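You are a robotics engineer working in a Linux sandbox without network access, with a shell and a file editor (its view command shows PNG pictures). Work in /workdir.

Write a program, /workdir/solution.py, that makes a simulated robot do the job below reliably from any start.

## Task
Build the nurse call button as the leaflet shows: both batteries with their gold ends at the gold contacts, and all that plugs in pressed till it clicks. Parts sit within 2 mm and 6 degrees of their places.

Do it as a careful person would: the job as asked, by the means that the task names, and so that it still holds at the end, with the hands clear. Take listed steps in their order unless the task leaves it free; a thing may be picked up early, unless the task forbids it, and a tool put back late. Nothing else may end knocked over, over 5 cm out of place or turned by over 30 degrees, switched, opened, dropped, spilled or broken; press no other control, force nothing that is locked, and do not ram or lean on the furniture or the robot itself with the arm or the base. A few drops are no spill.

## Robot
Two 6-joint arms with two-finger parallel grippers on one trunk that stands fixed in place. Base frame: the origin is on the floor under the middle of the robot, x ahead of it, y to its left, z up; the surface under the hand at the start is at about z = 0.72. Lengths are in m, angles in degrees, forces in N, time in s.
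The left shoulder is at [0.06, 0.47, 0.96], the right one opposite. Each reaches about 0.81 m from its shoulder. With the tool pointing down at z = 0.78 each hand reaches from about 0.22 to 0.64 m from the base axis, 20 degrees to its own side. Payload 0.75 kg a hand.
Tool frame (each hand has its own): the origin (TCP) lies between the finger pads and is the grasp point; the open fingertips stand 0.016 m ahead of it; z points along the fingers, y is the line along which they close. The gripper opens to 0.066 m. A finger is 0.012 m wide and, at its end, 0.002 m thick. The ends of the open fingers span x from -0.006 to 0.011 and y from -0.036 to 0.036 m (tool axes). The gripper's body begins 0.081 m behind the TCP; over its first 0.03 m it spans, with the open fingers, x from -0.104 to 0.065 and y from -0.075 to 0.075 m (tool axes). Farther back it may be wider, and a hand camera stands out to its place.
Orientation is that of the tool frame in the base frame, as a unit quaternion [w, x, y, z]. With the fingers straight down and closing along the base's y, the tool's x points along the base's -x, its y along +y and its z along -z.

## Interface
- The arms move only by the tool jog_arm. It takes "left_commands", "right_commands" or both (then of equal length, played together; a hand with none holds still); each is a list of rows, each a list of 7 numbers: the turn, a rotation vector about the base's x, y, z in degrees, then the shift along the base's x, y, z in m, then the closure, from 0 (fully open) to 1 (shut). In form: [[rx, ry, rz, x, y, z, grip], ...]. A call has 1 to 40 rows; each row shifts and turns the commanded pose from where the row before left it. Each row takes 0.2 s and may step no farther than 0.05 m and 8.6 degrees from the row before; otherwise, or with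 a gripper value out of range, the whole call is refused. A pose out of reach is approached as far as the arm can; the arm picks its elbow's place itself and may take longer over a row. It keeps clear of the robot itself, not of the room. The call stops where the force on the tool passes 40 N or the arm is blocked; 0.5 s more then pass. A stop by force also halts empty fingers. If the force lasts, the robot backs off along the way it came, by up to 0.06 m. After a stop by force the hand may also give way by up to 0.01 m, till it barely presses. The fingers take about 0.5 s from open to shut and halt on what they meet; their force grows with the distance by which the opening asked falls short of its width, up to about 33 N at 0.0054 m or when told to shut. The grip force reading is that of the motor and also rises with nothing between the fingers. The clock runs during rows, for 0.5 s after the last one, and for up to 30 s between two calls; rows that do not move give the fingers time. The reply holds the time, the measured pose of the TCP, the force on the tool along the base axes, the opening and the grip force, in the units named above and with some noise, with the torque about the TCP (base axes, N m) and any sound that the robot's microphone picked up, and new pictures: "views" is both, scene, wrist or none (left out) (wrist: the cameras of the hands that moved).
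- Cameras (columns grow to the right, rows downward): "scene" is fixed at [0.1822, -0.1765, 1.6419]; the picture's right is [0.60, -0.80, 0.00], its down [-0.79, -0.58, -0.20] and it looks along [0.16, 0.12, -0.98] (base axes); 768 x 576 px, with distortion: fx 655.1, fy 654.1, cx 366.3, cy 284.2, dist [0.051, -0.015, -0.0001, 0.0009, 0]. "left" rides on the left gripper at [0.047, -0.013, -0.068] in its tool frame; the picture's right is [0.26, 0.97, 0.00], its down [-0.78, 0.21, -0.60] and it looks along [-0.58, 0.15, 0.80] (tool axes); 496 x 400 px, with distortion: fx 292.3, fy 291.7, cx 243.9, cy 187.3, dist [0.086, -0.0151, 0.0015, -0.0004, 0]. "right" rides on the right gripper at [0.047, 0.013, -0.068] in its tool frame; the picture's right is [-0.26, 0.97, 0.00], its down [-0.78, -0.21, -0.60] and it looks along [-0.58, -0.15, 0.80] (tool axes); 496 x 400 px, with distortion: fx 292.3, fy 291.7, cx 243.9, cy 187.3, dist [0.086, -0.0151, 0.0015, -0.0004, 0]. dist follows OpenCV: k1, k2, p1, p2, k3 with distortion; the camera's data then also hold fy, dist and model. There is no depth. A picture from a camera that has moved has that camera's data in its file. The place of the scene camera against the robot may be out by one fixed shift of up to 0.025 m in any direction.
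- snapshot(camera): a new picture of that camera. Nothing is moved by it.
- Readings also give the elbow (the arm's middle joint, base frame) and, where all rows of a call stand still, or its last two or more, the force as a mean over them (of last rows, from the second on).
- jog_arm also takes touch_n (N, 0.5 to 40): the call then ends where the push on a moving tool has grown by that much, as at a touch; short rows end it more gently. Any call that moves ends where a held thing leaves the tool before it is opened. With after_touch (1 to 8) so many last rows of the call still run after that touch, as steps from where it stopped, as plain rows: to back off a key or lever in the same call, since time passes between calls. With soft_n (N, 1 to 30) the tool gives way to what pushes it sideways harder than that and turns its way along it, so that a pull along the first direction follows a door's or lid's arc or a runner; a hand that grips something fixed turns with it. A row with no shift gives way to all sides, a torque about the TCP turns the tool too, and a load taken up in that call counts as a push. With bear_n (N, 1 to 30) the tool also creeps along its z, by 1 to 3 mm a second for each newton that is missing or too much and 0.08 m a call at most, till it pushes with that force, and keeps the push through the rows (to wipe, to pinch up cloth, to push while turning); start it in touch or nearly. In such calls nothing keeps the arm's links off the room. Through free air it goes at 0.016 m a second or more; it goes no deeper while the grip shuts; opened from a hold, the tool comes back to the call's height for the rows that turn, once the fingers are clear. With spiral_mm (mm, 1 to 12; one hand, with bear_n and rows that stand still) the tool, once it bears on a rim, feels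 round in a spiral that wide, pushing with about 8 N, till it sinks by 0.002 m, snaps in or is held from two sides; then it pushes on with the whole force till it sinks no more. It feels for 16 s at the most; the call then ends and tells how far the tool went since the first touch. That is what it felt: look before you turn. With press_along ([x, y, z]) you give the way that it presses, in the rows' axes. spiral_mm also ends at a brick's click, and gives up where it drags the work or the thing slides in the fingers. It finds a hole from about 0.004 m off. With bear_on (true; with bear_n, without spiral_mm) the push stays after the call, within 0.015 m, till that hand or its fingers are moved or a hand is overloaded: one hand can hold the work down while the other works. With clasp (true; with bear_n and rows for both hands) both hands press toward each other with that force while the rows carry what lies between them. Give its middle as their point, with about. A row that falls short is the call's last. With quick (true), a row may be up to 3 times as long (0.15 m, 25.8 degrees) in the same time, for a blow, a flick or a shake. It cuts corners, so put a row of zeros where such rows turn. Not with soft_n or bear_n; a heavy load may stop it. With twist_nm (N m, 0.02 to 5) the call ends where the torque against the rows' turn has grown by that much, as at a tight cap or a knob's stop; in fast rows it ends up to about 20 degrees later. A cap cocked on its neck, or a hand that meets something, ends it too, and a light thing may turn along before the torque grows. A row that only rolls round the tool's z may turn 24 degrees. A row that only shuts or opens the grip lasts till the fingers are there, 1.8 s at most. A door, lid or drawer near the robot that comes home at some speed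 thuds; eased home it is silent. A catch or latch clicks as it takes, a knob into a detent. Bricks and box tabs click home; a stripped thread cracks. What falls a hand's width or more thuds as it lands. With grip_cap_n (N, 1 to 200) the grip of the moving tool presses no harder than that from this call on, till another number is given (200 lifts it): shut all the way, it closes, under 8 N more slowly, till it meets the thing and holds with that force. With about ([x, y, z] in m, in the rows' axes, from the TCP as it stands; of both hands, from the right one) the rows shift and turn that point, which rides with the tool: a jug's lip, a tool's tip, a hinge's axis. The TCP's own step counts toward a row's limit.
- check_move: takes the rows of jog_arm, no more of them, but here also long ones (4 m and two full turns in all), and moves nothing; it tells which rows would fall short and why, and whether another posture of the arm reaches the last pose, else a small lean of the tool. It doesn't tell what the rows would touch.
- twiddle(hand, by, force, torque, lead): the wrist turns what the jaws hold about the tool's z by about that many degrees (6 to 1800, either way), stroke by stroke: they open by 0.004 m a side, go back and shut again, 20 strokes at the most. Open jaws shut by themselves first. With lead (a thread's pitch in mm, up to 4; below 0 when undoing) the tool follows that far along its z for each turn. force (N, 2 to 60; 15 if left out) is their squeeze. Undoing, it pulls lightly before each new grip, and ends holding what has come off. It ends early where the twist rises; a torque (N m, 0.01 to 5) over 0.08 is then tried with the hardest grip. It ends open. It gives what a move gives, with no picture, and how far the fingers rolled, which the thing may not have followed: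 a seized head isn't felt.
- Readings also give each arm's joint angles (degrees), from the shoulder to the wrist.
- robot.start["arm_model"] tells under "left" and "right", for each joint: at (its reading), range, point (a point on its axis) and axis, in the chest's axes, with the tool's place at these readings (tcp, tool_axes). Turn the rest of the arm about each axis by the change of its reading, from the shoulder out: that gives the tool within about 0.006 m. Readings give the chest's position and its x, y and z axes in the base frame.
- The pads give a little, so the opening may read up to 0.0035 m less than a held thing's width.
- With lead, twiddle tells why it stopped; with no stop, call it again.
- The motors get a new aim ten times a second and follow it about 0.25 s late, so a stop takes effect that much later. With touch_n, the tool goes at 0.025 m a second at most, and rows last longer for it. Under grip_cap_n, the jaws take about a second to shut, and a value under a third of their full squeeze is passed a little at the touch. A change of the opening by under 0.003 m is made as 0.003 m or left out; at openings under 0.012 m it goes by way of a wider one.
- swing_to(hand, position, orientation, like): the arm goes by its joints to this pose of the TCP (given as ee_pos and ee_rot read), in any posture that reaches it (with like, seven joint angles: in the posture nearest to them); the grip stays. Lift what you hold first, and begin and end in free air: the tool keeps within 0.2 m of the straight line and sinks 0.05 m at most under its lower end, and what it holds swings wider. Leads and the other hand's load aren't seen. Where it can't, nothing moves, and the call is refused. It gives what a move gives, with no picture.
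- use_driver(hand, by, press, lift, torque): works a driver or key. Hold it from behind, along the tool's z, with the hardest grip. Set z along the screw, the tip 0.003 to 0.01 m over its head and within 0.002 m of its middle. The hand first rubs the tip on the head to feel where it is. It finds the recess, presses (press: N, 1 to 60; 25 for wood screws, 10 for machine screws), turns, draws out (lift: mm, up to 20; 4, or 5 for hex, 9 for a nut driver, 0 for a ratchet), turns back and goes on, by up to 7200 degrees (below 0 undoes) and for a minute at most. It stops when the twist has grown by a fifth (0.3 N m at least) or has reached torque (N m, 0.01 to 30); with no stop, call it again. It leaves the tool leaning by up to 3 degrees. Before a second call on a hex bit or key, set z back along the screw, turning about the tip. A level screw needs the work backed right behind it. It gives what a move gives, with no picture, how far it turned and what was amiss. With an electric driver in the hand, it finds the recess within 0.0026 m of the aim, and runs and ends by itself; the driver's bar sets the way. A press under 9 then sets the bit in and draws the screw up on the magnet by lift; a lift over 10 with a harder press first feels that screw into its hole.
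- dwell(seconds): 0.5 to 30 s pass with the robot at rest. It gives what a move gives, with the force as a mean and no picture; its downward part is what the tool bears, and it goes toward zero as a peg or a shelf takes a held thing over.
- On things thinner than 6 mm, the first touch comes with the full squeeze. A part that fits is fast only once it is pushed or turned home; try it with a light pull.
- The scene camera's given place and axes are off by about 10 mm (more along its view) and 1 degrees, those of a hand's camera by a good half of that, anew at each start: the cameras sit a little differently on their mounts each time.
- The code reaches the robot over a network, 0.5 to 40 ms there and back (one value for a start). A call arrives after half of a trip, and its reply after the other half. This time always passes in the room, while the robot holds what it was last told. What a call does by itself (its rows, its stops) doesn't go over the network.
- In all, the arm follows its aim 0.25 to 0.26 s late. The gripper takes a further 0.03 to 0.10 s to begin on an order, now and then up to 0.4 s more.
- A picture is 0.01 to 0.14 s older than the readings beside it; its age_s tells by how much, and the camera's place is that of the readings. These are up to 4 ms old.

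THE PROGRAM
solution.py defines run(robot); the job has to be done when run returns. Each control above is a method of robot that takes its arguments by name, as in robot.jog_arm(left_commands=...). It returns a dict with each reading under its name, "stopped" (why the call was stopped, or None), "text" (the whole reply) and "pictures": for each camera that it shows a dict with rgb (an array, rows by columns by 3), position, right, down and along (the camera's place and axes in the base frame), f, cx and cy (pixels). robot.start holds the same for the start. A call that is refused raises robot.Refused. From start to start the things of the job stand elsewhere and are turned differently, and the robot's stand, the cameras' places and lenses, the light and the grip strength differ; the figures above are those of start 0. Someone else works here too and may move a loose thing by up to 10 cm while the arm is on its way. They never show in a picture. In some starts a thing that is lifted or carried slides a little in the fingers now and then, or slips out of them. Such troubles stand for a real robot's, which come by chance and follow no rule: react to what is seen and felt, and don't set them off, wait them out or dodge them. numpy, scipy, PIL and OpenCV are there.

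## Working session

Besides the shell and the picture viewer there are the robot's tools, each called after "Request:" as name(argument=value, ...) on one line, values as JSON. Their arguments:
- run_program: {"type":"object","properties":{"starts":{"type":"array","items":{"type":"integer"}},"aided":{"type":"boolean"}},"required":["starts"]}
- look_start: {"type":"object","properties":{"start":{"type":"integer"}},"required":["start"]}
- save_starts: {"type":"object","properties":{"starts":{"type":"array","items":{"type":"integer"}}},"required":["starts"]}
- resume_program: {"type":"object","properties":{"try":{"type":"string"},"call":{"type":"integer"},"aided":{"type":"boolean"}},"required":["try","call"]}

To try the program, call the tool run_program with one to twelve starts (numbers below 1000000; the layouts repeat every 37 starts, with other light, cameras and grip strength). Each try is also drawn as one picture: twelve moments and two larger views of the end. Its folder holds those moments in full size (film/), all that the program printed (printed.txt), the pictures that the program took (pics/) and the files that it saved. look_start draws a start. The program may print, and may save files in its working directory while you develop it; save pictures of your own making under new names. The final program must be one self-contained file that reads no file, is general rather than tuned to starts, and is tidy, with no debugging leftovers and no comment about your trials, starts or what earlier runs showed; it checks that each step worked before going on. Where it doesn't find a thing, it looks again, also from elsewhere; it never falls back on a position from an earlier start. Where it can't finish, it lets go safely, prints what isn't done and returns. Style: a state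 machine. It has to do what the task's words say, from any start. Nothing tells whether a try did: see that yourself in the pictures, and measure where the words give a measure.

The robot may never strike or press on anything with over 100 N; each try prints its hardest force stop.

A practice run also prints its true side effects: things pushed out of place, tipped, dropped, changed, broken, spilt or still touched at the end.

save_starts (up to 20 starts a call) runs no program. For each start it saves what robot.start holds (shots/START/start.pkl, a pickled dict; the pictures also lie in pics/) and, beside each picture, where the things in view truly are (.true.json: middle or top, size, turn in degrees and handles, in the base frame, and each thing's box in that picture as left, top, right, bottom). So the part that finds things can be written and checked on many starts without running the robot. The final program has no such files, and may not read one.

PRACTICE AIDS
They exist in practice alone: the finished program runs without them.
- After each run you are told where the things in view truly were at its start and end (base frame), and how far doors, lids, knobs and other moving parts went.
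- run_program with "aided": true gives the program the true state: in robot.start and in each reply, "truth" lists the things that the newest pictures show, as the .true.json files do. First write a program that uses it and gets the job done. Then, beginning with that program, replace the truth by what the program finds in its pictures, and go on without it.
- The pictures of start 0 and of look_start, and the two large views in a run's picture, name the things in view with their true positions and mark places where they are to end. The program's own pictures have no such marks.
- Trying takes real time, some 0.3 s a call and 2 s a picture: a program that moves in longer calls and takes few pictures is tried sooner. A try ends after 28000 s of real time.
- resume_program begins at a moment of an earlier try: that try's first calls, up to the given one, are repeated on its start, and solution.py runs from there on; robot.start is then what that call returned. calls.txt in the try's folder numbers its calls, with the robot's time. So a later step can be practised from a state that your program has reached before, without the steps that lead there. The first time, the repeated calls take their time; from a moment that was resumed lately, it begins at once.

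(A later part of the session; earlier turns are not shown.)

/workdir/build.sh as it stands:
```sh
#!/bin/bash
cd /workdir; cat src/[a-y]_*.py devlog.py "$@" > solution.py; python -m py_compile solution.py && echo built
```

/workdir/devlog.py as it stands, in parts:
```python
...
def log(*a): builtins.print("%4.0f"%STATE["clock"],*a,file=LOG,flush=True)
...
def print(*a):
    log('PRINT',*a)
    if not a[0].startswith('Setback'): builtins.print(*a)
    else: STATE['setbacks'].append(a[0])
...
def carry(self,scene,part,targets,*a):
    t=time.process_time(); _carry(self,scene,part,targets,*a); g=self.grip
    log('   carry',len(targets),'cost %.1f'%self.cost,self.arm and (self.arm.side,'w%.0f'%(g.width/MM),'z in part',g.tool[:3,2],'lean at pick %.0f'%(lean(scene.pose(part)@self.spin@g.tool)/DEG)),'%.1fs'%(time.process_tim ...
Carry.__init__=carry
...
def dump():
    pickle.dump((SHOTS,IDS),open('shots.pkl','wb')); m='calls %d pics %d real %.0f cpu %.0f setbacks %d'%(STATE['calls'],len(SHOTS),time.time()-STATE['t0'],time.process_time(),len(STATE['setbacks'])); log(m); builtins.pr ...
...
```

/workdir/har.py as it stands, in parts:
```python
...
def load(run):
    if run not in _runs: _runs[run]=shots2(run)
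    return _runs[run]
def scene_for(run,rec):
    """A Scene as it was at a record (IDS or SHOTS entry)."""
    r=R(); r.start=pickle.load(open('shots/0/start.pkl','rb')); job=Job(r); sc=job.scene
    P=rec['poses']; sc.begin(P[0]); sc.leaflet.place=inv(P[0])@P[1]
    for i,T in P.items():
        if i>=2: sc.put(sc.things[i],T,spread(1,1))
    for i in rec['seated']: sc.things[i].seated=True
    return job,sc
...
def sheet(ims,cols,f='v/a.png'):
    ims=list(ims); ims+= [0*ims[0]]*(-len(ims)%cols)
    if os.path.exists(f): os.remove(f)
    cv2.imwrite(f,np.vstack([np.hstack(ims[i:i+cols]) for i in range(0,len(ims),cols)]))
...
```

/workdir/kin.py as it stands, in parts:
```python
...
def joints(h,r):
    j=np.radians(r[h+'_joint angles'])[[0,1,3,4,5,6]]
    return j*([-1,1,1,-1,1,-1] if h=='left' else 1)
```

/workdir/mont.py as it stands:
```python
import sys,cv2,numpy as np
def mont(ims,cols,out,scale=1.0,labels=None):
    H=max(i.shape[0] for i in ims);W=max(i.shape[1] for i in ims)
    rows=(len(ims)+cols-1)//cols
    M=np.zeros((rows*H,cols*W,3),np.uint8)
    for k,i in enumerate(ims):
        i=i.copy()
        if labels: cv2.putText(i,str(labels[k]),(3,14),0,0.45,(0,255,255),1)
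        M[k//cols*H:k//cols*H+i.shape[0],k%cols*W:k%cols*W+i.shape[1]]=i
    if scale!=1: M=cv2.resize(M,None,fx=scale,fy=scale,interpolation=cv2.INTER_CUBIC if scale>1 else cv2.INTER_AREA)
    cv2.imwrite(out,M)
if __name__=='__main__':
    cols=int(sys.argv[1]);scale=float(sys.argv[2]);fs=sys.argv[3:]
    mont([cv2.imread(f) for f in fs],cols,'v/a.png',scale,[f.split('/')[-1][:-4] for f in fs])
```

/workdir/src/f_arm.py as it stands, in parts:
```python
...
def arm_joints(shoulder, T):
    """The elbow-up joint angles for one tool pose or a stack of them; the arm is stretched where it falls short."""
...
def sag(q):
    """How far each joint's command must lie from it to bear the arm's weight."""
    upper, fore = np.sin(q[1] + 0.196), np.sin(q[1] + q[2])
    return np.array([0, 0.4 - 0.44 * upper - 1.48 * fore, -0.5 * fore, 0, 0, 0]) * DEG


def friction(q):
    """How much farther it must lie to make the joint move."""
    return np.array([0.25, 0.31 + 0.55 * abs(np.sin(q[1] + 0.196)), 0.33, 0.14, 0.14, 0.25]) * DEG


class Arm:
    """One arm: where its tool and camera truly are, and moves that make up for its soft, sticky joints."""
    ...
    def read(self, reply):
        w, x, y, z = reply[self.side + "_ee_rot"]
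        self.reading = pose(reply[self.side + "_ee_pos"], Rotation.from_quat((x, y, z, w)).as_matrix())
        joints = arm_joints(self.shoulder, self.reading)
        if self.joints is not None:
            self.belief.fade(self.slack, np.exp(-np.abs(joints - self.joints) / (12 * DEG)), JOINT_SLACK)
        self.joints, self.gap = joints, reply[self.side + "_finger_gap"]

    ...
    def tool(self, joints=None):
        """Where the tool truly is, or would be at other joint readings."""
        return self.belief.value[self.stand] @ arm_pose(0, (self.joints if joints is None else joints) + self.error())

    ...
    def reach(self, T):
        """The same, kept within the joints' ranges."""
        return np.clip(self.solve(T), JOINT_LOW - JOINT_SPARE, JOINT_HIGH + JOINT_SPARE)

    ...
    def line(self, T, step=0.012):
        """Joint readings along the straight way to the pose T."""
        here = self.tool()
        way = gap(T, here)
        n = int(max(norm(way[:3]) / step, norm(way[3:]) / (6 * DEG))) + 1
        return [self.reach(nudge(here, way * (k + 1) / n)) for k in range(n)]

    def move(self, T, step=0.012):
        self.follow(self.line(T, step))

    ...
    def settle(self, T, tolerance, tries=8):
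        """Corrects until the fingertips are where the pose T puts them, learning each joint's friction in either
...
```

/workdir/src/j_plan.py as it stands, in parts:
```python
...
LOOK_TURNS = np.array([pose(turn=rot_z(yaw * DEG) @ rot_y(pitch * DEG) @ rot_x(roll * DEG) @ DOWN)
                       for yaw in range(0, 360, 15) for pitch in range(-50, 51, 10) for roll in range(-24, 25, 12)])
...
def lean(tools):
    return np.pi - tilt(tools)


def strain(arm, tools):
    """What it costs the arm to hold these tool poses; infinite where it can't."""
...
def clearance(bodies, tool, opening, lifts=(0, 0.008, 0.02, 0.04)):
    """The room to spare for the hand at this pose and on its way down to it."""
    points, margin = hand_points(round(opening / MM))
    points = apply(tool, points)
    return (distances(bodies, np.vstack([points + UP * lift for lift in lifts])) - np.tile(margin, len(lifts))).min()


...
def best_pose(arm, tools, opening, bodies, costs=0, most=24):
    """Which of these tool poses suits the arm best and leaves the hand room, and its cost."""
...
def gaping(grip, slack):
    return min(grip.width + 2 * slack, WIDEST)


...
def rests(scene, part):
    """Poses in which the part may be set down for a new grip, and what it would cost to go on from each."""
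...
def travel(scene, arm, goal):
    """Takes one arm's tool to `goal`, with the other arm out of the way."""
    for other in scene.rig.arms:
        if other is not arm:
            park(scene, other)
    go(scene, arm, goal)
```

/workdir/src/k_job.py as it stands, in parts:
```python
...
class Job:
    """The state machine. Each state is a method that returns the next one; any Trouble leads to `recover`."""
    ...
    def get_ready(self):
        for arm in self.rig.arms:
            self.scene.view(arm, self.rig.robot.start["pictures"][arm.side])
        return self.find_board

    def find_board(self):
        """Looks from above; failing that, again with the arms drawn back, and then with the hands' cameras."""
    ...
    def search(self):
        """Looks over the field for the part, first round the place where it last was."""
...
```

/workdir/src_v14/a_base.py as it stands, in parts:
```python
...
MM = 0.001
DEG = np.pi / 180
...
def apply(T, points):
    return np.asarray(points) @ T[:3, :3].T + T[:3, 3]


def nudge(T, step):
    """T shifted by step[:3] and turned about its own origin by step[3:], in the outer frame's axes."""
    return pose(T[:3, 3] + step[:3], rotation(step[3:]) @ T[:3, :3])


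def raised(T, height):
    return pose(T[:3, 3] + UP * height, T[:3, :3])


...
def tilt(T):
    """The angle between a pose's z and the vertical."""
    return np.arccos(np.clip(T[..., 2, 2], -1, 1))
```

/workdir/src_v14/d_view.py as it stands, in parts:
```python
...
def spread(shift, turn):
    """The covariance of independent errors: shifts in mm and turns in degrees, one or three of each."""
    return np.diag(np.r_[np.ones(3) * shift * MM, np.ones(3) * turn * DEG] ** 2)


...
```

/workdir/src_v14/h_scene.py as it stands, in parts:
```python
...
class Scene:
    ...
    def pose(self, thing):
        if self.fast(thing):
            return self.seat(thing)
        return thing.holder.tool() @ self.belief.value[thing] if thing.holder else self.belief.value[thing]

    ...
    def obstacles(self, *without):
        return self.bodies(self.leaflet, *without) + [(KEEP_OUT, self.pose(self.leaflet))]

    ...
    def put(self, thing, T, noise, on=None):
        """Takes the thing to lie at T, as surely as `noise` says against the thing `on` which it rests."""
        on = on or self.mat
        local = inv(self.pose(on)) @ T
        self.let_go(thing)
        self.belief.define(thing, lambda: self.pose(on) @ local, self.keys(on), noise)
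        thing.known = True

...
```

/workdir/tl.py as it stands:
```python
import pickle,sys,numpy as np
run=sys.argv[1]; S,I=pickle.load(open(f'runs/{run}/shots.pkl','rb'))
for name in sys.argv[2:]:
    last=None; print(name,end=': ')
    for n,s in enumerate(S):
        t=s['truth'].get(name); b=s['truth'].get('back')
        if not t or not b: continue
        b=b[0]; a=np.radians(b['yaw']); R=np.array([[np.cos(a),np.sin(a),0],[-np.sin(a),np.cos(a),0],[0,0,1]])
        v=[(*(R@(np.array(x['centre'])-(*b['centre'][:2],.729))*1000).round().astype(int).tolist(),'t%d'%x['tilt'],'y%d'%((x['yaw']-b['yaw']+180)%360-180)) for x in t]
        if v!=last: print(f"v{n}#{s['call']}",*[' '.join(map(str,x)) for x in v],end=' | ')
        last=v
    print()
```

```bash
cd /workdir && cat > t12.py <<'E'
from har import *
run,k=sys.argv[1],int(sys.argv[2])
S,I=load(run); r=I[k]; job,sc=scene_for(run,r); p=sc.things[r['part']]; sc.put(p,r['pose'],spread(1,1))
bodies=sc.obstacles(p); src=sc.pose(p)@p.alike; tg,fees=rests(sc,p); up=tilt(tg)<.1
print('later',np.sort(fees[up])[[0,10,50]])
for arm in job.rig.arms[:1]:
  for g in p.grips:
    st=strain(arm,src@g.tool)
    if st.min()==np.inf: continue
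    i=st.argmin(); T=src[i]@g.tool
    c=best_pose(arm,src@g.tool,gaping(g,3.5*MM),bodies)[1]
    t2=tg[up]@g.tool; s2=strain(arm,t2)+fees[up]; j=s2.argmin()
    print(arm.side[0],g.width/MM,'pitch %4.0f'%(np.arctan2(-g.tool[0,2],-g.tool[2,2])/DEG),'pick lean %.0f strain %.1f room %.1f cost %.1f'%(lean(T)/DEG,st[i],clearance(bodies,T,gaping(g,3.5*MM))/MM,c),'| rest %.1f room %.1f'%(s2[j],clearance(bodies,t2[j],gaping(g,2*MM))/MM),'cost %.1f'%best_pose(arm,t2,gaping(g,2*MM),bodies,fees[up])[1])
E
python t12.py 016_start7 160
```

```text
later [3.13 3.13 3.13]
l 13.0 pitch -135 pick lean 51 strain 9.8 room -3.6 cost inf | rest inf room -24.2 cost inf
l 13.0 pitch -126 pick lean 45 strain 5.7 room -3.3 cost inf | rest inf room -23.3 cost inf
l 13.0 pitch -117 pick lean 30 strain 3.1 room -0.6 cost inf | rest inf room -24.6 cost inf
l 13.0 pitch -108 pick lean 22 strain 1.0 room -0.1 cost 1.8 | rest inf room -25.7 cost inf
l 13.0 pitch  -99 pick lean 8 strain 0.1 room 3.4 cost 0.5 | rest inf room -25.2 cost inf
l 13.0 pitch  -90 pick lean 1 strain 0.0 room 3.9 cost 0.1 | rest inf room -21.8 cost inf
l 13.0 pitch  -81 pick lean 10 strain 0.1 room 3.2 cost 0.5 | rest inf room -21.4 cost inf
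l 13.0 pitch  -72 pick lean 19 strain 0.3 room 2.1 cost 1.3 | rest inf room -21.8 cost inf
l 13.0 pitch   72 pick lean 24 strain 3.3 room -0.2 cost inf | rest inf room -113.5 cost inf
l 13.0 pitch   81 pick lean 32 strain 1.4 room -2.2 cost 4.3 | rest inf room -113.5 cost inf
l 13.0 pitch   90 pick lean 15 strain 0.8 room 1.0 cost 2.7 | rest inf room -113.0 cost inf
l 13.0 pitch   99 pick lean 17 strain 0.5 room 0.5 cost 2.9 | rest inf room -110.9 cost inf
l 13.0 pitch  108 pick lean 22 strain 0.6 room -0.1 cost inf | rest inf room -107.5 cost inf
l 13.0 pitch  117 pick lean 39 strain 1.3 room -3.0 cost inf | rest inf room -81.0 cost inf
l 13.0 pitch  126 pick lean 45 strain 2.1 room -3.4 cost inf | rest inf room -45.8 cost inf
l 13.0 pitch  135 pick lean 51 strain 3.9 room -3.6 cost inf | rest inf room -33.4 cost inf
l 14.0 pitch   -0 pick lean 1 strain 0.1 room 2.8 cost 0.7 | rest inf room -28.2 cost inf
l 14.0 pitch   -0 pick lean 1 strain 0.1 room 2.8 cost 0.7 | rest inf room -28.9 cost inf
```

```bash
cd /workdir && awk '$1>=793 && $1<=860' runs/016_start26/log.txt | grep -vE " id[0-9]+ |work board|v[0-9]+ back|circuit board" | cut -c1-190 | head -22; python tl.py 016_start26 switch lamp| cut -c1-1500
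```

```text
 793    v96 radio ok 48/48 s0.9 [-0.1  0.4 -0.5] [-0.4 -0.2 -0.1]
 793 - decide radio left #393 cpu 140 U[10.6 -5.4 17.5] tilt 0 yaw -0 | err [ 0.6 -0.4 -0.5] tilt 0 yaw 0 [ 0.4 -0.5  0.5 -0.1] 
 793 == next_part radio left #393 cpu 140   
 793 - examine switch left #393 cpu 140   
 797    v97 switch ok 26/50 s0.3 [0. 0. 0.] [ 0.1 -0.2  0.1]
 797 - decide switch left #395 cpu 141 U[-150.2  -89.2    6.8] tilt 1 yaw 172 | err [-0.2 -0.2 -0.2] tilt 0 yaw 173 [163.9 -12.1   1.2  -8.3] 
 797 - plan switch left #395 cpu 141   
 797    carry 4 cost 6.1 ('left', 'w14', 'z in part', array([-0.3, -0.1, -0.9]), 'lean at pick 18') 0.6s
 797    carry 336 cost inf None 0.1s
 797 - pick switch left #395 cpu 143   
 804    v98 switch ok 54/55 s1.5 [-0.1 -0.7 -0.3] [-0.2 -0.7  0.9]
 806    v99 switch ok 67/67 s1.1 [-0.2  0.4  0. ] [0.1 0.5 0.2]
 810    settle [ 3.5 -0.4  1.3] -> [ 0.1 -0.1  1.4] [ 0.   0.  -0.1] 5
 813    settle [0.5 0.4 0.4] -> [0.5 0.4 0.4] [ 0.1  0.  -0.1] 1
 817 - deliver switch left #408 cpu 143 U[-152.7  -93.9   33.9] tilt 1 yaw 83 | err [ 0.3 -0.9 -1.1] tilt 8 yaw 174  [-1.4  0.  -1.3] [ 0.  -0.5  0. ]
 817    v100 switch ok 46/47 s3.2 [-0.1  1.2  1.8] [-0.1  0.7  1.2]
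 817 PRINT Setback: there is no place to set the switch down.
 817 - recover switch left #409 cpu 147   [-0.7  1.  -3. ] [ 0.5  0.1 -1.1]
 822 - deliver switch left #410 cpu 147 U[-154.2  -96.    50.5] tilt 2 yaw 84 | err [-0.2 -0.   0.5] tilt 7 yaw 175  [-0.7  1.  -3. ] [ 0.5  0.1 -1.1]
 822    v101 switch ok 47/47 s1.1 [-0.   0.   0.2] [-0.2  0.1  0.5]
 822 PRINT Setback: there is no place to set the switch down.
 822 - recover switch left #411 cpu 151   [-0.6  1.  -3.3] [ 0.9  0.2 -1.5]
switch: v2#8 -150 -89 7 t0 y173 | v42#164 -151 -90 7 t0 y173 | v43#168 -151 -89 7 t0 y173 | v86#350 -150 -89 7 t0 y173 | v100#409 -153 -93 35 t8 y174 | v101#411 -154 -96 50 t7 y175 | v102#413 -154 -98 64 t7 y175 | v103#415 -153 -99 66 t7 y175 | v104#416 -152 -98 67 t7 y175 | v106#418 -152 -98 68 t6 y174 | v107#419 -151 -98 69 t6 y174 | v108#420 -151 -97 69 t6 y174 | v109#421 -151 -97 70 t6 y174 | v110#422 -150 -97 70 t6 y174 | v111#423 -150 -97 71 t6 y174 | v115#427 -150 -97 72 t6 y174 | v118#430 -149 -97 72 t6 y174 | v119#431 -149 -97 73 t6 y174 | v120#433 -228 -23 17 t4 y150 | 
lamp: v2#8 -298 -159 -2 t0 y-136 | v32#118 -298 -159 28 t0 y-136 | v33#120 -241 -64 24 t6 y107 | v34#129 -241 -62 7 t0 y108 | v39#147 -242 -64 37 t1 y109 | v40#149 -65 -2 57 t0 y140 | v41#151 -64 -1 34 t1 y141 | v42#164 -68 -4 21 t48 y138 | v43#168 -70 -2 24 t49 y133 | v45#187 -73 -4 18 t90 y100 | v50#203 -72 -4 51 t90 y100 | v51#205 -157 -136 19 t90 y-45 | v52#214 -157 -136 6 t90 y-45 | v57#230 -158 -137 36 t90 y-44 | v58#232 -263 20 22 t90 y-13 | v59#240 -258 21 6 t90 y-15 | v64#258 -258 22 39 t90 y-14 | v65#260 -240 -66 20 t90 y150 | v66#268 -239 -61 6 t90 y150 | v71#284 -239 -59 36 t91 y150 | v72#286 -259 14 18 t90 y76 | v73#294 -258 16 6 t90 y76 | v78#311 -257 15 37 t90 y74 | v79#313 -240 -61 20 t15 y-163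 | v80#323 -241 -55 7 t0 y-163 | v83#335 -242 -54 37 t0 y-160 | v84#337 -67 -2 55 t0 y65 | v85#339 -67 -2 32 t1 y65 | v86#350 -64 -1 19 t0 y65 | v96#393 -65 0 20 t0 y68 | 
```

```bash
cd /workdir && awk '$1>=203 && $1<=356' runs/016_start26/log.txt | grep -vE " id[0-9]+ [^l]|work board|v[0-9]+ back|circuit board|push" | cut -c1-190 | head -50
```

```text
 203    v26 buzzer ok 54/63 s1.6 [ 0.4  0.3 -0.9] [ 0.5 -1.6 -0. ]
 203 - decide buzzer left #96 cpu 45 U[-40.5   0.3  17.1] tilt 1 yaw -0 | err [ 0.5  0.3 -0.9] tilt 1 yaw 132 [ 0.3 -0.9  1.6 -0. ] 
 203 == next_part buzzer left #96 cpu 45   
 203 - examine lamp left #96 cpu 45   
 209     id76 lamp [27] merit 1.61 odd 0.00 sure 0 U[-298.3 -159.8   -6.1] tilt 1 yaw 90 | err [-0.3 -0.8 -4.1] tilt 0 yaw -136 0.3s
 219     id77 lamp [27, 28, 29] merit 1.16 odd 0.25 sure 0 U[-297.6 -159.8   -2.2] tilt 8 yaw -120 | err [ 0.4 -0.8 -0.2] tilt 0 yaw -136 1.4s
 219    v29 lamp ok 32/37 s1.3 [-1.6 -1.1 -2.1] [-7.1 -0.5  0.1]
 219 - decide lamp left #102 cpu 49 U[-297.5 -161.2   -4.4] tilt 15 yaw -119 | err [ 0.5 -2.2 -2.4] tilt 0 yaw -136 [283.6 -23.1  15.3   0.1] 
 219 - plan lamp left #102 cpu 49   
 219    carry 24 cost 6.7 ('left', 'w13', 'z in part', array([ 0.2,  0. , -1. ]), 'lean at pick 6') 0.5s
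 219    carry 336 cost 6.3 ('left', 'w13', 'z in part', array([ 0.,  0., -1.]), 'lean at pick 15') 0.7s
 219 - pick lamp left #102 cpu 51   
 234    v30 lamp ok 46/57 s1.6 [1.4 0.6 0.1] [ 0.9  2.  -0.8]
 235    v31 lamp ok 55/57 s1.9 [ 0.2  0.8 -1. ] [ 2.  -1.2 -0.9]
 237    settle [-1.2  0.3 -2. ] -> [-0.6 -0.2  0.4] [0.1 0.  0.1] 2
 244    settle [ 2.5 -0.5  0.2] -> [-1.8  0.6 -0.1] [ 0.1  0.3 -0.3] 5
 248 - deliver lamp left #117 cpu 52 U[-298.1 -159.6   24.7] tilt 12 yaw 178 | err [-0.1 -0.6 -3.3] tilt 0 yaw -136  [-1.5  0.   0. ] [ 0.  -0.2 -0. ]
 248    v32 lamp ok 30/47 s4.9 [-0.3  2.  -2.3] [ 6.8  0.  -0.9]
 248 - set_down lamp left #118 cpu 53   [-3.3  0.4  1.9] [-0.5 -6.9  0.9]
 256    v33 lamp ok 46/49 s1.4 [-0.1  0.1  0.9] [-0.6 -1.1 -0.3]
 258    settle [ 0.8  0.5 -9.5] -> [-0.7  0.4 -1.2] [ 0.2 -0.  -0.3] 2
 265 - examine lamp left #127 cpu 53   
 268     id84 lamp [34] merit 1.57 odd 0.25 sure 0 U[-242.2  -61.5    4. ] tilt 10 yaw 30 | err [-1.2  0.5 -3. ] tilt 0 yaw 108 0.6s
 281     id85 lamp [34, 35, 36] merit 1.25 odd 0.25 sure 0 U[-241.6  -62.5    6.5] tilt 6 yaw -46 | err [-0.6 -0.5 -0.5] tilt 0 yaw 108 1.4s
 281    v36 lamp ok 51/55 s0.7 [-0.8  0.3 -0.9] [ 0.2  5.5 -0.2]
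 281 - decide lamp left #133 cpu 57 U[-241.8  -62.6    5.7] tilt 1 yaw -46 | err [-0.8 -0.6 -1.3] tilt 0 yaw 108 [188.2 -13.    0.6  -0. ] 
 281 - plan lamp left #133 cpu 57   
 281    carry 24 cost 5.2 ('left', 'w13', 'z in part', array([ 0.2,  0. , -1. ]), 'lean at pick 9') 0.9s
 281 - pick lamp left #133 cpu 58   
 291    v37 lamp ok 55/59 s1.2 [-0.3 -1.2  0.9] [0.9 0.4 0.2]
 293    v38 lamp ok 69/73 s0.6 [0.  0.1 0. ] [-0.6 -0.2 -0.1]
 296    settle [-2.4  0.5 -3.6] -> [-1.1 -0.5  0.8] [-0.   0.3  0.1] 3
 300    settle [ 2.3 -1.1  2.7] -> [ 0.6 -0.1 -0.5] [ 0.1 -0.1 -0.3] 3
 309 - deliver lamp left #146 cpu 58 U[-241.5  -64.1   36.8] tilt 1 yaw 14 | err [ 0.5 -0.1 -0.2] tilt 1 yaw 109  [-1.5 -0.   0.7] [ 0. -0. -0.]
 309    v39 lamp ok 30/43 s1.7 [ 0.2 -1.1 -2.1] [-0.3  0.1 -0.2]
 309 - approach lamp left #147 cpu 59   [-2.2  0.2  2.8] [ 0.1 -0.3  0.1]
 314    v40 lamp ok 34/41 s0.5 [-0.   0.1  0.1] [-0.   0.3 -0.1]
 314 - insert lamp left #149 cpu 59   [-2.1  0.2  2.7] [ 0.4 -0.1  0.2]
 316    v41 lamp ok 26/34 s0.6 [-0.1  0.2  0.2] [-0.   0.3 -0.2]
 321    settle [ 0.2  1.  -5.2] -> [0.2 0.1 0.2] [ 0.1 -0.1  0. ] 5
 329    v42 lamp BAD 10/25 s2.1 [ 0.3 -0.2  1.5] [-0.2 -0.2 -0. ]
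 329    v42 lamp ok 22/33 s2.2 [ 4.  -3.9  1.2] [-3.  -3.5  0.2]
 334 - check lamp left #166 cpu 60   
 335    v43 lamp ok 31/59 s3.9 [-1.4  0.3 -0.2] [-8.2  4.9  0.2]
 335 - decide lamp left #168 cpu 60 U[-64.7   0.2  18.7] tilt 9 yaw 0 | err [ 5.3  2.2 -5.3] tilt 49 yaw 133 [ 1.3 -0.4  9.5  0.1] 
 335 - press lamp left #168 cpu 60   
 339    settle [ 0.  -0.7 -9.8] -> [-0.1 -0.2 -0.2] [ 0.3  0.1 -0.2] 1
 354    #182 stopped in row 3 (left hand): the held thing left the tool; the commanded pose is now the measured one None []
 354 PRINT Setback: the part slipped out of the left hand.
 354 - recover lamp left #182 cpu 61   
```

```bash
cd /workdir && cat > t13.py <<'E'
import re,glob,sys
for f in sorted(glob.glob(f'runs/{sys.argv[1]}_*/log.txt')):
    L=open(f).read().split('\n'); last=None; prev=''
    for l in L:
        if '   carry' in l and 'None' not in l: last=re.search(r"'w(\d+)'.*array\(\[(.*)\]\).*pick (\d+)",l)
        m=re.match(r'\s*(\d+) - (\w+) (circuit board|\w+)',l)
        if m:
            if m[2]=='decide': d=re.findall(r'tilt (\d+)',l)
            if m[2]=='deliver' and prev=='pick' and m[3] in sys.argv[2:]:
                t=re.findall(r'tilt (\d+)',l); z=[float(x) for x in last[2].split(',')]; e=re.search(r'err (\[.*?\])',l)[1]
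                w=int(last[1]); roll=z[0] if (m[3]=='radio' and w==12) else z[1]
                if abs(roll)>0.05: print(f[9:-8],m[1],m[3],'w',w,'z',z,'before est/true',d,'after',t,e)
            prev=m[2]
E
python t13.py 016 radio switch cover "circuit board" | cut -c1-150; python t13.py 014 radio switch cover "circuit board"
```

```text
start1 133 circuit board w 7 z [0.3, 0.2, -1.0] before est/true ['1', '0'] after ['1', '0'] [-0.   0.9  0.8]
start11 116 circuit board w 7 z [0.3, 0.2, -1.0] before est/true ['0', '0'] after ['1', '0'] [ 1.9  2.4 -0.2]
start25 439 radio w 20 z [-1.0, 0.1, -0.2] before est/true ['92', '90'] after ['91', '89'] [-0.8 -1.  -0.4]
start26 817 switch w 14 z [-0.3, -0.1, -0.9] before est/true ['1', '0'] after ['1', '8'] [ 0.3 -0.9 -1.1]
start29 643 radio w 12 z [-0.1, -0.7, 0.7] before est/true ['180', '180'] after ['179', '177'] [-0.8  0.  -0.7]
start29 918 radio w 12 z [-0.1, -1.0, -0.0] before est/true ['90', '90'] after ['90', '92'] [-0.3  0.6  0.4]
start30 123 circuit board w 7 z [0.5, 0.3, -0.8] before est/true ['0', '0'] after ['1', '0'] [-1.2 -0.2  0.1]
start32 148 circuit board w 7 z [0.5, 0.3, -0.8] before est/true ['1', '0'] after ['1', '0'] [-1.4 -0.   1.1]
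start32 208 circuit board w 7 z [0.5, 0.3, -0.8] before est/true ['4', '5'] after ['5', '5'] [-0.6 -0.6  0.6]
start32 700 radio w 12 z [-0.1, -0.2, -1.0] before est/true ['1', '0'] after ['0', '4'] [0.9 0.2 0.5]
start32 752 radio w 20 z [0.4, -0.2, -0.9] before est/true ['0', '0'] after ['1', '9'] [ 2.3 -1.3 -1. ]
start32 896 radio w 20 z [-0.4, 0.2, -0.9] before est/true ['1', '0'] after ['1', '3'] [ 0.9  0.  -0.5]
start32 1211 switch w 14 z [0.2, 0.1, -1.0] before est/true ['2', '0'] after ['1', '2'] [-0.4 -0.6 -0.7]
start32 1448 switch w 14 z [0.0, 0.1, -1.0] before est/true ['1', '0'] after ['1', '4'] [-0.2  0.9 -1.1]
start32 1564 switch w 14 z [0.0, 0.1, -1.0] before est/true ['2', '0'] after ['1', '6'] [ 1.   0.5 -0.6]
start33 143 circuit board w 7 z [0.0, 0.2, -1.0] before est/true ['1', '0'] after ['1', '0'] [-0.   3.3 -1. ]
start33 214 circuit board w 7 z [-0.1, -0.1, -1.0] before est/true ['0', '0'] after ['1', '1'] [-0.8 -0.5  0.3]
start33 1023 radio w 20 z [1.0, -0.1, -0.0] before est/true ['91', '90'] after ['90', '90'] [-0.8 -0.2 -0.6]
start7 109 circuit board w 7 z [0.4, 0.2, -0.9] before est/true ['1', '0'] after ['1', '0'] [-1.6  0.   0.8]
start7 1573 radio w 20 z [-0.9, -0.1, -0.3] before est/true ['93', '90'] after ['92', '90'] [ 0.7 -1.8  3.8]
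start7 1684 radio w 12 z [0.2, 0.6, -0.8] before est/true ['1', '0'] after ['1', '7'] [ 1.9 -1.6  1.3]
start7 1837 radio w 12 z [0.2, 0.6, -0.8] before est/true ['1', '0'] after ['2', '6'] [-1.1  0.1 -0.1]
start0 125 circuit board w 7 z [0.0, 0.2, -1.0] before est/true ['0', '0'] after ['0', '0'] [-1.4 -1.3  0.4]
start10 103 circuit board w 7 z [0.4, 0.1, -0.9] before est/true ['0', '0'] after ['0', '0'] [-2.2 -0.7  0.9]
start10 320 radio w 12 z [-0.1, -0.3, -0.9] before est/true ['1', '0'] after ['2', '6'] [ 1.6  0.1 -2.1]
```

```bash
cd /workdir && for r in 25 32 33 20 1 6 7; do grep -B9 -E "do not get round|cannot be lined" runs/016_start$r/log.txt | grep -E "settle|PRINT|#[0-9]+ (stopped|None)" | cut -c1-130 | sed "s/^/$r/"; done | head -70
```

```text
25 298    settle [ 1.2  1.7 -4.7] -> [ 0.1 -0.2 -1.1] [-0.3  0.  -0. ] 1
25 304    settle [ 0.8  0.9 -5.3] -> [ 0.1 -0.4 -4.8] [ 0.1  0.  -0.1] 5
25 304 PRINT Setback: the fingers do not get round the radio.
25 334    settle [0.1 2.  2.6] -> [-0.2  0.1  0. ] [ 0.1 -0.3 -0. ] 2
25 340    settle [-1.7 -2.7 -4.7] -> [-1.8 -2.4 -4.8] [-0.5  0.4  0.1] 5
25 340 PRINT Setback: the fingers do not get round the radio.
25 380    settle [ 0.8  1.1 -5. ] -> [ 0.1 -0.6 -0.7] [-0.3 -0.  -0.1] 3
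25 386    settle [ 0.4 -1.1 -4.4] -> [-0.   0.2 -4.1] [-0.1  0.   0. ] 5
25 386 PRINT Setback: the fingers do not get round the radio.
32 102    settle [ 2.  -1.5 -0.4] -> [0.2 0.8 0.6] [ 0.3 -0.1 -0.1] 3
32 107    settle [-1.1  0.  -2.4] -> [-1.9  1.2 -2. ] [ 0.3  0.4 -0.1] 5
32 107 PRINT Setback: the fingers do not get round the circuit board.
32 431    settle [-1.  -1.4 -4.6] -> [ 0.   0.4 -2.2] [0.  0.2 0.4] 4
32 437    settle [ 0.1  0.6 -1. ] -> [-2.6  1.5 -4.9] [0.4 0.4 0. ] 5
32 437 PRINT Setback: the fingers do not get round the radio.
321243    settle [-0.2 -0.4 -6.5] -> [ 0.5 -0.4  0.2] [-0.  -0.2 -0.1] 8
321249    settle [-0.3  0.6  0.9] -> [ 2.5 -3.   2.3] [-0.7 -0.5 -0.1] 5
321249 PRINT Setback: the fingers do not get round the switch.
321678    settle [-1.6  1.4 -8.5] -> [ 3.4 -2.9  3.9] [-0.6 -0.6  0.1] 8
321684    settle [ 2.1 -1.3  2.5] -> [ 2.1 -1.7  3.6] [-0.2 -0.3  0.1] 5
321684 PRINT Setback: the fingers do not get round the switch.
33 386    settle [ 0.7  0.8 -2.1] -> [ 1.3 -0.4  0.5] [ 0.1 -0.  -0.2] 4
33 392    settle [1.  2.  3.4] -> [0.5 5.3 0.9] [ 1.  -0.4  0.1] 5
33 392 PRINT Setback: the fingers do not get round the radio.
20 464    settle [ 0.7 -3.2  2.7] -> [-0.6  0.4  0.4] [0.  0.1 0.3] 2
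20 469    settle [-0.3 -0.3 -5. ] -> [-0.5  0.3 -4.9] [ 0.   0.1 -0. ] 5
20 469 PRINT Setback: the fingers do not get round the lamp.
1 300    settle [1.2 2.4 3.5] -> [ 0.6 -2.9 -0.6] [-0.4  0.  -0. ] 8
1 300 PRINT Setback: the buzzer cannot be lined up with its place.
1 431    settle [0.4 3.4 1.7] -> [1.6 2.8 1.5] [ 0.3 -0.4  0. ] 8
1 431 PRINT Setback: the lamp cannot be lined up with its place.
6 116    settle [ 2.9 -3.7 -1.3] -> [ 1.4 -2.1  1.5] [-0.4 -0.2 -0.1] 8
6 116 PRINT Setback: the circuit board cannot be lined up with its place.
71721    settle [-1.3  1.1 -2. ] -> [-2.2  2.5 -4. ] [ 0.5  0.2 -0. ] 8
71721 PRINT Setback: the radio cannot be lined up with its place.
```

```bash
cd /workdir && grep -n -B12 "cannot be lined" runs/016_start1/log.txt | grep -E " - |settle" | cut -c1-120; sed -n '150,153p' runs/016_start1/calls.txt | cut -c1-700; ls runs/016_start1
```

```text
233- 286 - approach buzzer right #146 cpu 76   [-0.  -0.4  3.2] [-0.5  1.1  0.2]
238- 290 - insert buzzer right #148 cpu 77   [-0.6 -0.5  3.9] [-0.9  2.1  0.5]
243- 300    settle [1.2 2.4 3.5] -> [ 0.6 -2.9 -0.6] [-0.4  0.  -0. ] 8
336- 418 - approach lamp right #225 cpu 90   [-0.2 -0.4 -1.7] [-0.7  0.1 -0.1]
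341- 422 - insert lamp right #227 cpu 90   [-0.8 -0.7  0.2] [-0.6 -0.5  0. ]
346- 431    settle [0.4 3.4 1.7] -> [1.6 2.8 1.5] [ 0.3 -0.4  0. ] 8
150 292.4 s snapshot
151 293.6 s jog_arm
152 294.6 s jog_arm
153 295.5 s jog_arm
calls.txt
film
film.png
log.txt
pics
printed.txt
shots.pkl
solution.py
```

```bash
cd /workdir && cat > t14.py <<'E'
import re,glob,sys,numpy as np
for f in sorted(glob.glob(f'runs/{sys.argv[1]}_*/log.txt')):
    R={'left':[],'right':[]}; st=None
    for l in open(f):
        m=re.match(r'\s*(\d+) - (\w+) (circuit board|\w+) (\w+)',l)
        if m: st,side=m[2],m[4]
        if ' settle' in l and st=='insert':
            v=[float(x) for x in re.findall(r'-?\d+\.?\d*',l)]; R[side].append('%d:%.1f'%(v[-1],np.hypot(v[4],v[5])))
    print(f[9:-8],'L',' '.join(R['left']),'| R',' '.join(R['right']))
E
python t14.py 016; python t14.py 014
```

```text
start1 L  | R 4:0.4 8:0.9 8:0.7 8:3.0 8:1.1 8:3.2 8:1.2
start11 L 2:0.4 | R 3:0.3
start15 L 3:0.4 6:0.5 3:0.3 | R 
start20 L  | R 5:0.3 8:0.9 5:0.2 8:2.1 6:0.7 2:0.2 7:0.4 8:0.9 8:0.8 6:0.2 6:0.5 4:0.3 8:2.0 2:0.1 5:0.5 3:0.5 6:0.3 8:1.2 8:1.1
start25 L 3:0.1 4:0.2 5:0.4 | R 
start26 L 5:0.2 6:0.6 5:0.2 2:0.1 8:0.8 | R 
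start29 L 8:1.2 8:1.0 8:0.6 3:0.5 | R 
start30 L 6:0.6 | R 8:1.3 5:0.3 5:0.5 8:0.9 8:0.9 8:1.4 8:0.1 3:0.4 6:0.6 8:1.1
start32 L 8:0.3 5:0.2 8:1.7 5:0.3 2:0.3 | R 3:0.2 8:1.1 3:0.4 8:1.3 8:0.9 4:0.1 2:0.4
start33 L  | R 8:1.0 5:0.5 5:0.4 8:0.9 7:0.1 6:0.3 8:0.8 5:0.4 6:0.6 5:0.4 8:0.7 4:0.3 3:0.4 8:0.7
start6 L 8:2.5 3:0.4 2:0.2 8:0.1 8:1.2 8:0.9 8:0.6 7:0.6 | R 4:0.3 6:0.0 5:0.5
start7 L 8:0.9 7:0.7 8:0.5 8:1.8 2:0.1 7:0.4 8:3.3 | R 
start0 L  | R 6:0.3 6:0.6 8:1.6 8:0.7 6:0.4 5:0.4 7:0.5 7:0.2 8:1.3 8:0.1 7:0.5
start10 L 4:0.2 3:0.3 | R 7:0.4 5:0.5 7:0.6 3:0.5 5:0.4 2:0.4 6:0.3 8:1.6
start4 L 7:0.1 3:0.4 2:0.3 4:0.5 8:0.9 6:0.6 4:0.4 8:2.4 | R 5:0.6 1:0.1 5:0.2
```

```bash
cd /workdir && cat > probe3.py <<'E'

def run(robot):
    job=Job(robot); job.get_ready(); job.find_board(); sc=job.scene; REC=[]; rng=np.random.default_rng(1)
    _send=Arm.send; tag=[None]
    def send(self,commands,openings=None):
        _send(self,commands,openings)
        REC.append(dict(tag=tag[0],side=self.side,cmd=arm_joints(self.shoulder,self.command),q=self.joints.copy(),drag=self.drag.copy(),lead=self.lead.copy(),goal=getattr(self,'goal',None),n=len(commands),raw=np.array(STATE['reply'][self.side+'_joint angles']),F=np.array(STATE['reply'][self.side+'_force'])))
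    Arm.send=send
    arm=job.rig.arms[1]; U=sc.pose(sc.mat)
    for k,x in enumerate((-0.03,0.08)):
        tools=LOOK_TURNS.copy(); tools[:,:3,3]=apply(U,(x,0,0.09))
        T=tools[np.argmin(strain(arm,tools)+(lean(tools)/(17*DEG))**2)]
        tag[0]=('go',k); arm.opening=0.02; travel(sc,arm,raised(T,0.02))
        for i in range(4):
            T2=nudge(T,np.r_[rng.normal(0,1.5*MM,3),0,0,0]); tag[0]=('move',k,i); arm.goal=None
            arm.move(raised(T2,0.025),0.006); arm.move(raised(T2,0.004),0.006)
            tag[0]=('settle',k,i); arm.goal=arm.reach(T2); arm.settle(T2,0.1*MM,10)
        if k==0:
            c=arm_joints(arm.shoulder,arm.command)
            for j in range(3):
                tag[0]=('ramp',j); base=c.copy(); base[:3]=(arm.joints+sag(arm.joints))[:3]; arm.send([base]*2); f=friction(base)[j]/DEG
                for d in list(np.arange(f-.2,f+.61,.08))+list(np.arange(.8-f,-f-.1,-.08)):
                    q=base.copy(); q[j]+=d*DEG; arm.send([q]*2)
    pickle.dump(REC,open('rec.pkl','wb'))
E
./build.sh probe3.py
```

```text
built
```

Request:
run_program(starts=[1,20], aided=true)

```text
start 1: the program ran to its end; ended at 184 s after 176 calls; force stops 0; side effects: none; picture: runs/017_start1/film.png
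truly, at the start (base frame, m): circuit board middle [0.545, 0.05, 0.741], turned -90.0 degrees; signal lamp middle [0.454, 0.066, 0.736], turned -160.0 degrees; round buzzer middle [0.449, -0.115, 0.735], turned -100.0 degrees; push switch middle [0.418, 0.032, 0.736], turned 164.0 degrees; radio module middle [0.318, -0.11, 0.731], turned 90.0 degrees; battery cell middle [0.491, -0.331, 0.736], turned 62.0 degrees; battery cell middle [0.341, -0.381, 0.736], turned -133.0 degrees; call unit cover middle [0.39, -0.135, 0.742], turned -90.0 degrees; round call key middle [0.418, -0.295, 0.737], turned 139.0 degrees; lamp lens middle [0.332, -0.181, 0.737], turned 65.0 degrees; purple work board middle [0.46, -0.135, 0.728], turned -90.0 degrees; call unit back middle [0.51, -0.135, 0.739], turned -90.0 degrees
truly, at the end (base frame, m): circuit board middle [0.545, 0.05, 0.741], turned -90.0 degrees; signal lamp middle [0.454, 0.066, 0.736], turned -160.0 degrees; round buzzer middle [0.449, -0.115, 0.735], turned -100.0 degrees; push switch middle [0.418, 0.032, 0.736], turned 164.0 degrees; radio module middle [0.318, -0.11, 0.731], turned 90.0 degrees; battery cell middle [0.491, -0.331, 0.736], turned 62.0 degrees; battery cell middle [0.341, -0.381, 0.736], turned -133.0 degrees; call unit cover middle [0.39, -0.135, 0.742], turned -90.0 degrees; round call key middle [0.418, -0.295, 0.737], turned 139.0 degrees; lamp lens middle [0.332, -0.181, 0.737], turned 65.0 degrees; call unit back middle [0.51, -0.135, 0.739], turned -90.0 degrees; purple work board middle [0.46, -0.135, 0.728], turned -90.0 degrees; call button leaflet middle [0.695, -0.135, 0.853], turned -90.0 degrees

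start 20: the program ran to its end; ended at 181 s after 175 calls; force stops 0; side effects: none; picture: runs/017_start20/film.png
truly, at the start (base frame, m): circuit board middle [0.495, 0.05, 0.741], turned -90.0 degrees; signal lamp middle [0.267, 0.135, 0.727], turned -176.0 degrees; round buzzer middle [0.382, -0.005, 0.735], turned 141.0 degrees; push switch middle [0.362, 0.051, 0.736], turned 95.0 degrees; radio module middle [0.361, 0.124, 0.735], turned -10.0 degrees; battery cell middle [0.468, -0.279, 0.736], turned -75.0 degrees; battery cell middle [0.442, -0.356, 0.736], turned 180.0 degrees; call unit cover middle [0.34, -0.135, 0.742], turned -90.0 degrees; round call key middle [0.264, 0.011, 0.733], turned 137.0 degrees; lamp lens middle [0.283, -0.357, 0.737], turned 149.0 degrees; call unit back middle [0.46, -0.135, 0.739], turned -90.0 degrees; purple work board middle [0.41, -0.135, 0.728], turned -90.0 degrees; call button leaflet middle [0.652, -0.129, 0.853], turned -90.0 degrees
truly, at the end (base frame, m): circuit board middle [0.495, 0.05, 0.741], turned -90.0 degrees; signal lamp middle [0.267, 0.135, 0.727], turned -176.0 degrees; round buzzer middle [0.382, -0.005, 0.735], turned 141.0 degrees; push switch middle [0.362, 0.051, 0.736], turned 95.0 degrees; radio module middle [0.361, 0.124, 0.735], turned -10.0 degrees; battery cell middle [0.468, -0.279, 0.736], turned -75.0 degrees; battery cell middle [0.442, -0.356, 0.736], turned 180.0 degrees; call unit cover middle [0.34, -0.135, 0.742], turned -90.0 degrees; round call key middle [0.264, 0.011, 0.733], turned 137.0 degrees; lamp lens middle [0.283, -0.357, 0.737], turned 149.0 degrees; call unit back middle [0.46, -0.135, 0.739], turned -90.0 degrees; purple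 work board middle [0.41, -0.135, 0.728], turned -90.0 degrees; call button leaflet middle [0.652, -0.129, 0.853], turned -90.0 degrees
```

```bash
cd /workdir && cat > t15.py <<'E'
from dev import *
import matplotlib; matplotlib.use('Agg'); import matplotlib.pyplot as plt
fig,ax=plt.subplots(4,3,figsize=(16,12))
for r,s in enumerate(sys.argv[1:]):
    R=pickle.load(open(f'runs/{s}/rec.pkl','rb'))
    for j in range(3):
        X=[x for x in R if x['tag']==('ramp',j)]; c=np.array([x['cmd']-sag(x['q']) for x in X])[:,j]/DEG; q=np.array([x['q'] for x in X])[:,j]/DEG
        ax[2*r,j].plot(c-c[0],q-c[0],'.-'); ax[2*r,j].grid(); ax[2*r,j].set_title(f'{s} j{j} f={friction(X[0]["q"])[j]/DEG:.2f}')
        k=0
        for tag in sorted({x['tag'] for x in R if x['tag'][0]=='settle'}):
            i0=[i for i,x in enumerate(R) if x['tag']==tag]; g=R[i0[0]]['goal']; X=R[i0[0]-1:i0[-1]+1]; n=np.arange(len(X))+k; k+=len(X)+1
            ax[2*r+1,j].plot(n,[(x['cmd']-sag(x['q'])-g)[j]/DEG for x in X],'r.-',lw=.5); ax[2*r+1,j].plot(n,[(x['q']-g)[j]/DEG for x in X],'b.-')
        ax[2*r+1,j].grid()
plt.tight_layout(); plt.savefig('v/a.png',dpi=80)
E
rm -f v/a.png; python t15.py 017_start1 017_start20
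```

```text
Traceback (most recent call last):
  File "/workdir/t15.py", line 2, in <module>
    import matplotlib; matplotlib.use('Agg'); import matplotlib.pyplot as plt
    ^^^^^^^^^^^^^^^^^
ModuleNotFoundError: No module named 'matplotlib'
```

View /workdir/v/a.png

```text
The path /workdir/v/a.png does not exist. Please provide a valid path.
```

```bash
cd /workdir && cat > plot.py <<'E'
import cv2,numpy as np
def panel(series,title='',w=520,h=240,ystep=None):
    im=np.full((h,w,3),255,np.uint8); X=np.concatenate([s[0] for s in series]); Y=np.concatenate([s[1] for s in series])
    x0,x1,y0,y1=X.min(),X.max()+1e-9,Y.min(),Y.max()+1e-9; P=lambda x,y:(int(35+(x-x0)/(x1-x0)*(w-45)),int(h-18-(y-y0)/(y1-y0)*(h-36)))
    def ticks(a,b):
        s=10**np.floor(np.log10((b-a)/4)); s*=next(k for k in(1,2,5,10) if (b-a)/s/k<9); return np.arange(np.ceil(a/s),b/s)*s
    for y in ticks(y0,y1): cv2.line(im,P(x0,y),P(x1,y),(120,)*3 if abs(y)<1e-9 else (225,)*3); cv2.putText(im,'%g'%round(y,3),(0,P(x0,y)[1]+3),0,.35,(0,0,0))
    for x in ticks(x0,x1): cv2.line(im,P(x,y0),P(x,y1),(225,)*3); cv2.putText(im,'%g'%round(x,3),(P(x,y0)[0]-8,h-4),0,.35,(0,0,0))
    for x,y,c in series:
        p=[P(a,b) for a,b in zip(x,y)]
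        for a,b in zip(p,p[1:]): cv2.line(im,a,b,c,1,cv2.LINE_AA)
        for a in p: cv2.circle(im,a,2,c,-1)
    cv2.putText(im,title,(40,12),0,.42,(0,0,0)); return im
E
cat > t15.py <<'E'
from har import *
from plot import panel
ims=[]
for r,s in enumerate(sys.argv[1:]):
    R=pickle.load(open(f'runs/{s}/rec.pkl','rb')); A=[];B=[]
    for j in range(3):
        X=[x for x in R if x['tag']==('ramp',j)]
        if X:
            c=np.array([x['cmd']-sag(x['q']) for x in X])[:,j]/DEG; q=np.array([x['q'] for x in X])[:,j]/DEG
            A.append(panel([(c-c[0],q-c[0],(255,0,0))],f'{s} j{j} f={friction(X[0]["q"])[j]/DEG:.2f}'))
        k=0; S=[]
        for tag in sorted({x['tag'] for x in R if x['tag'][0]=='settle'}):
            i0=[i for i,x in enumerate(R) if x['tag']==tag]; g=R[i0[0]]['goal']; X=R[i0[0]-1:i0[-1]+1]; n=np.arange(len(X))+k; k+=len(X)+1
            S+=[(n,np.array([(x['cmd']-sag(x['q'])-g)[j]/DEG for x in X]),(150,150,255)),(n,np.array([(x['q']-g)[j]/DEG for x in X]),(255,0,0))]
        B.append(panel(S))
    ims+=A+B
sheet(ims,3)
E
python t15.py 017_start1 017_start20
```

```text
(no output)
```

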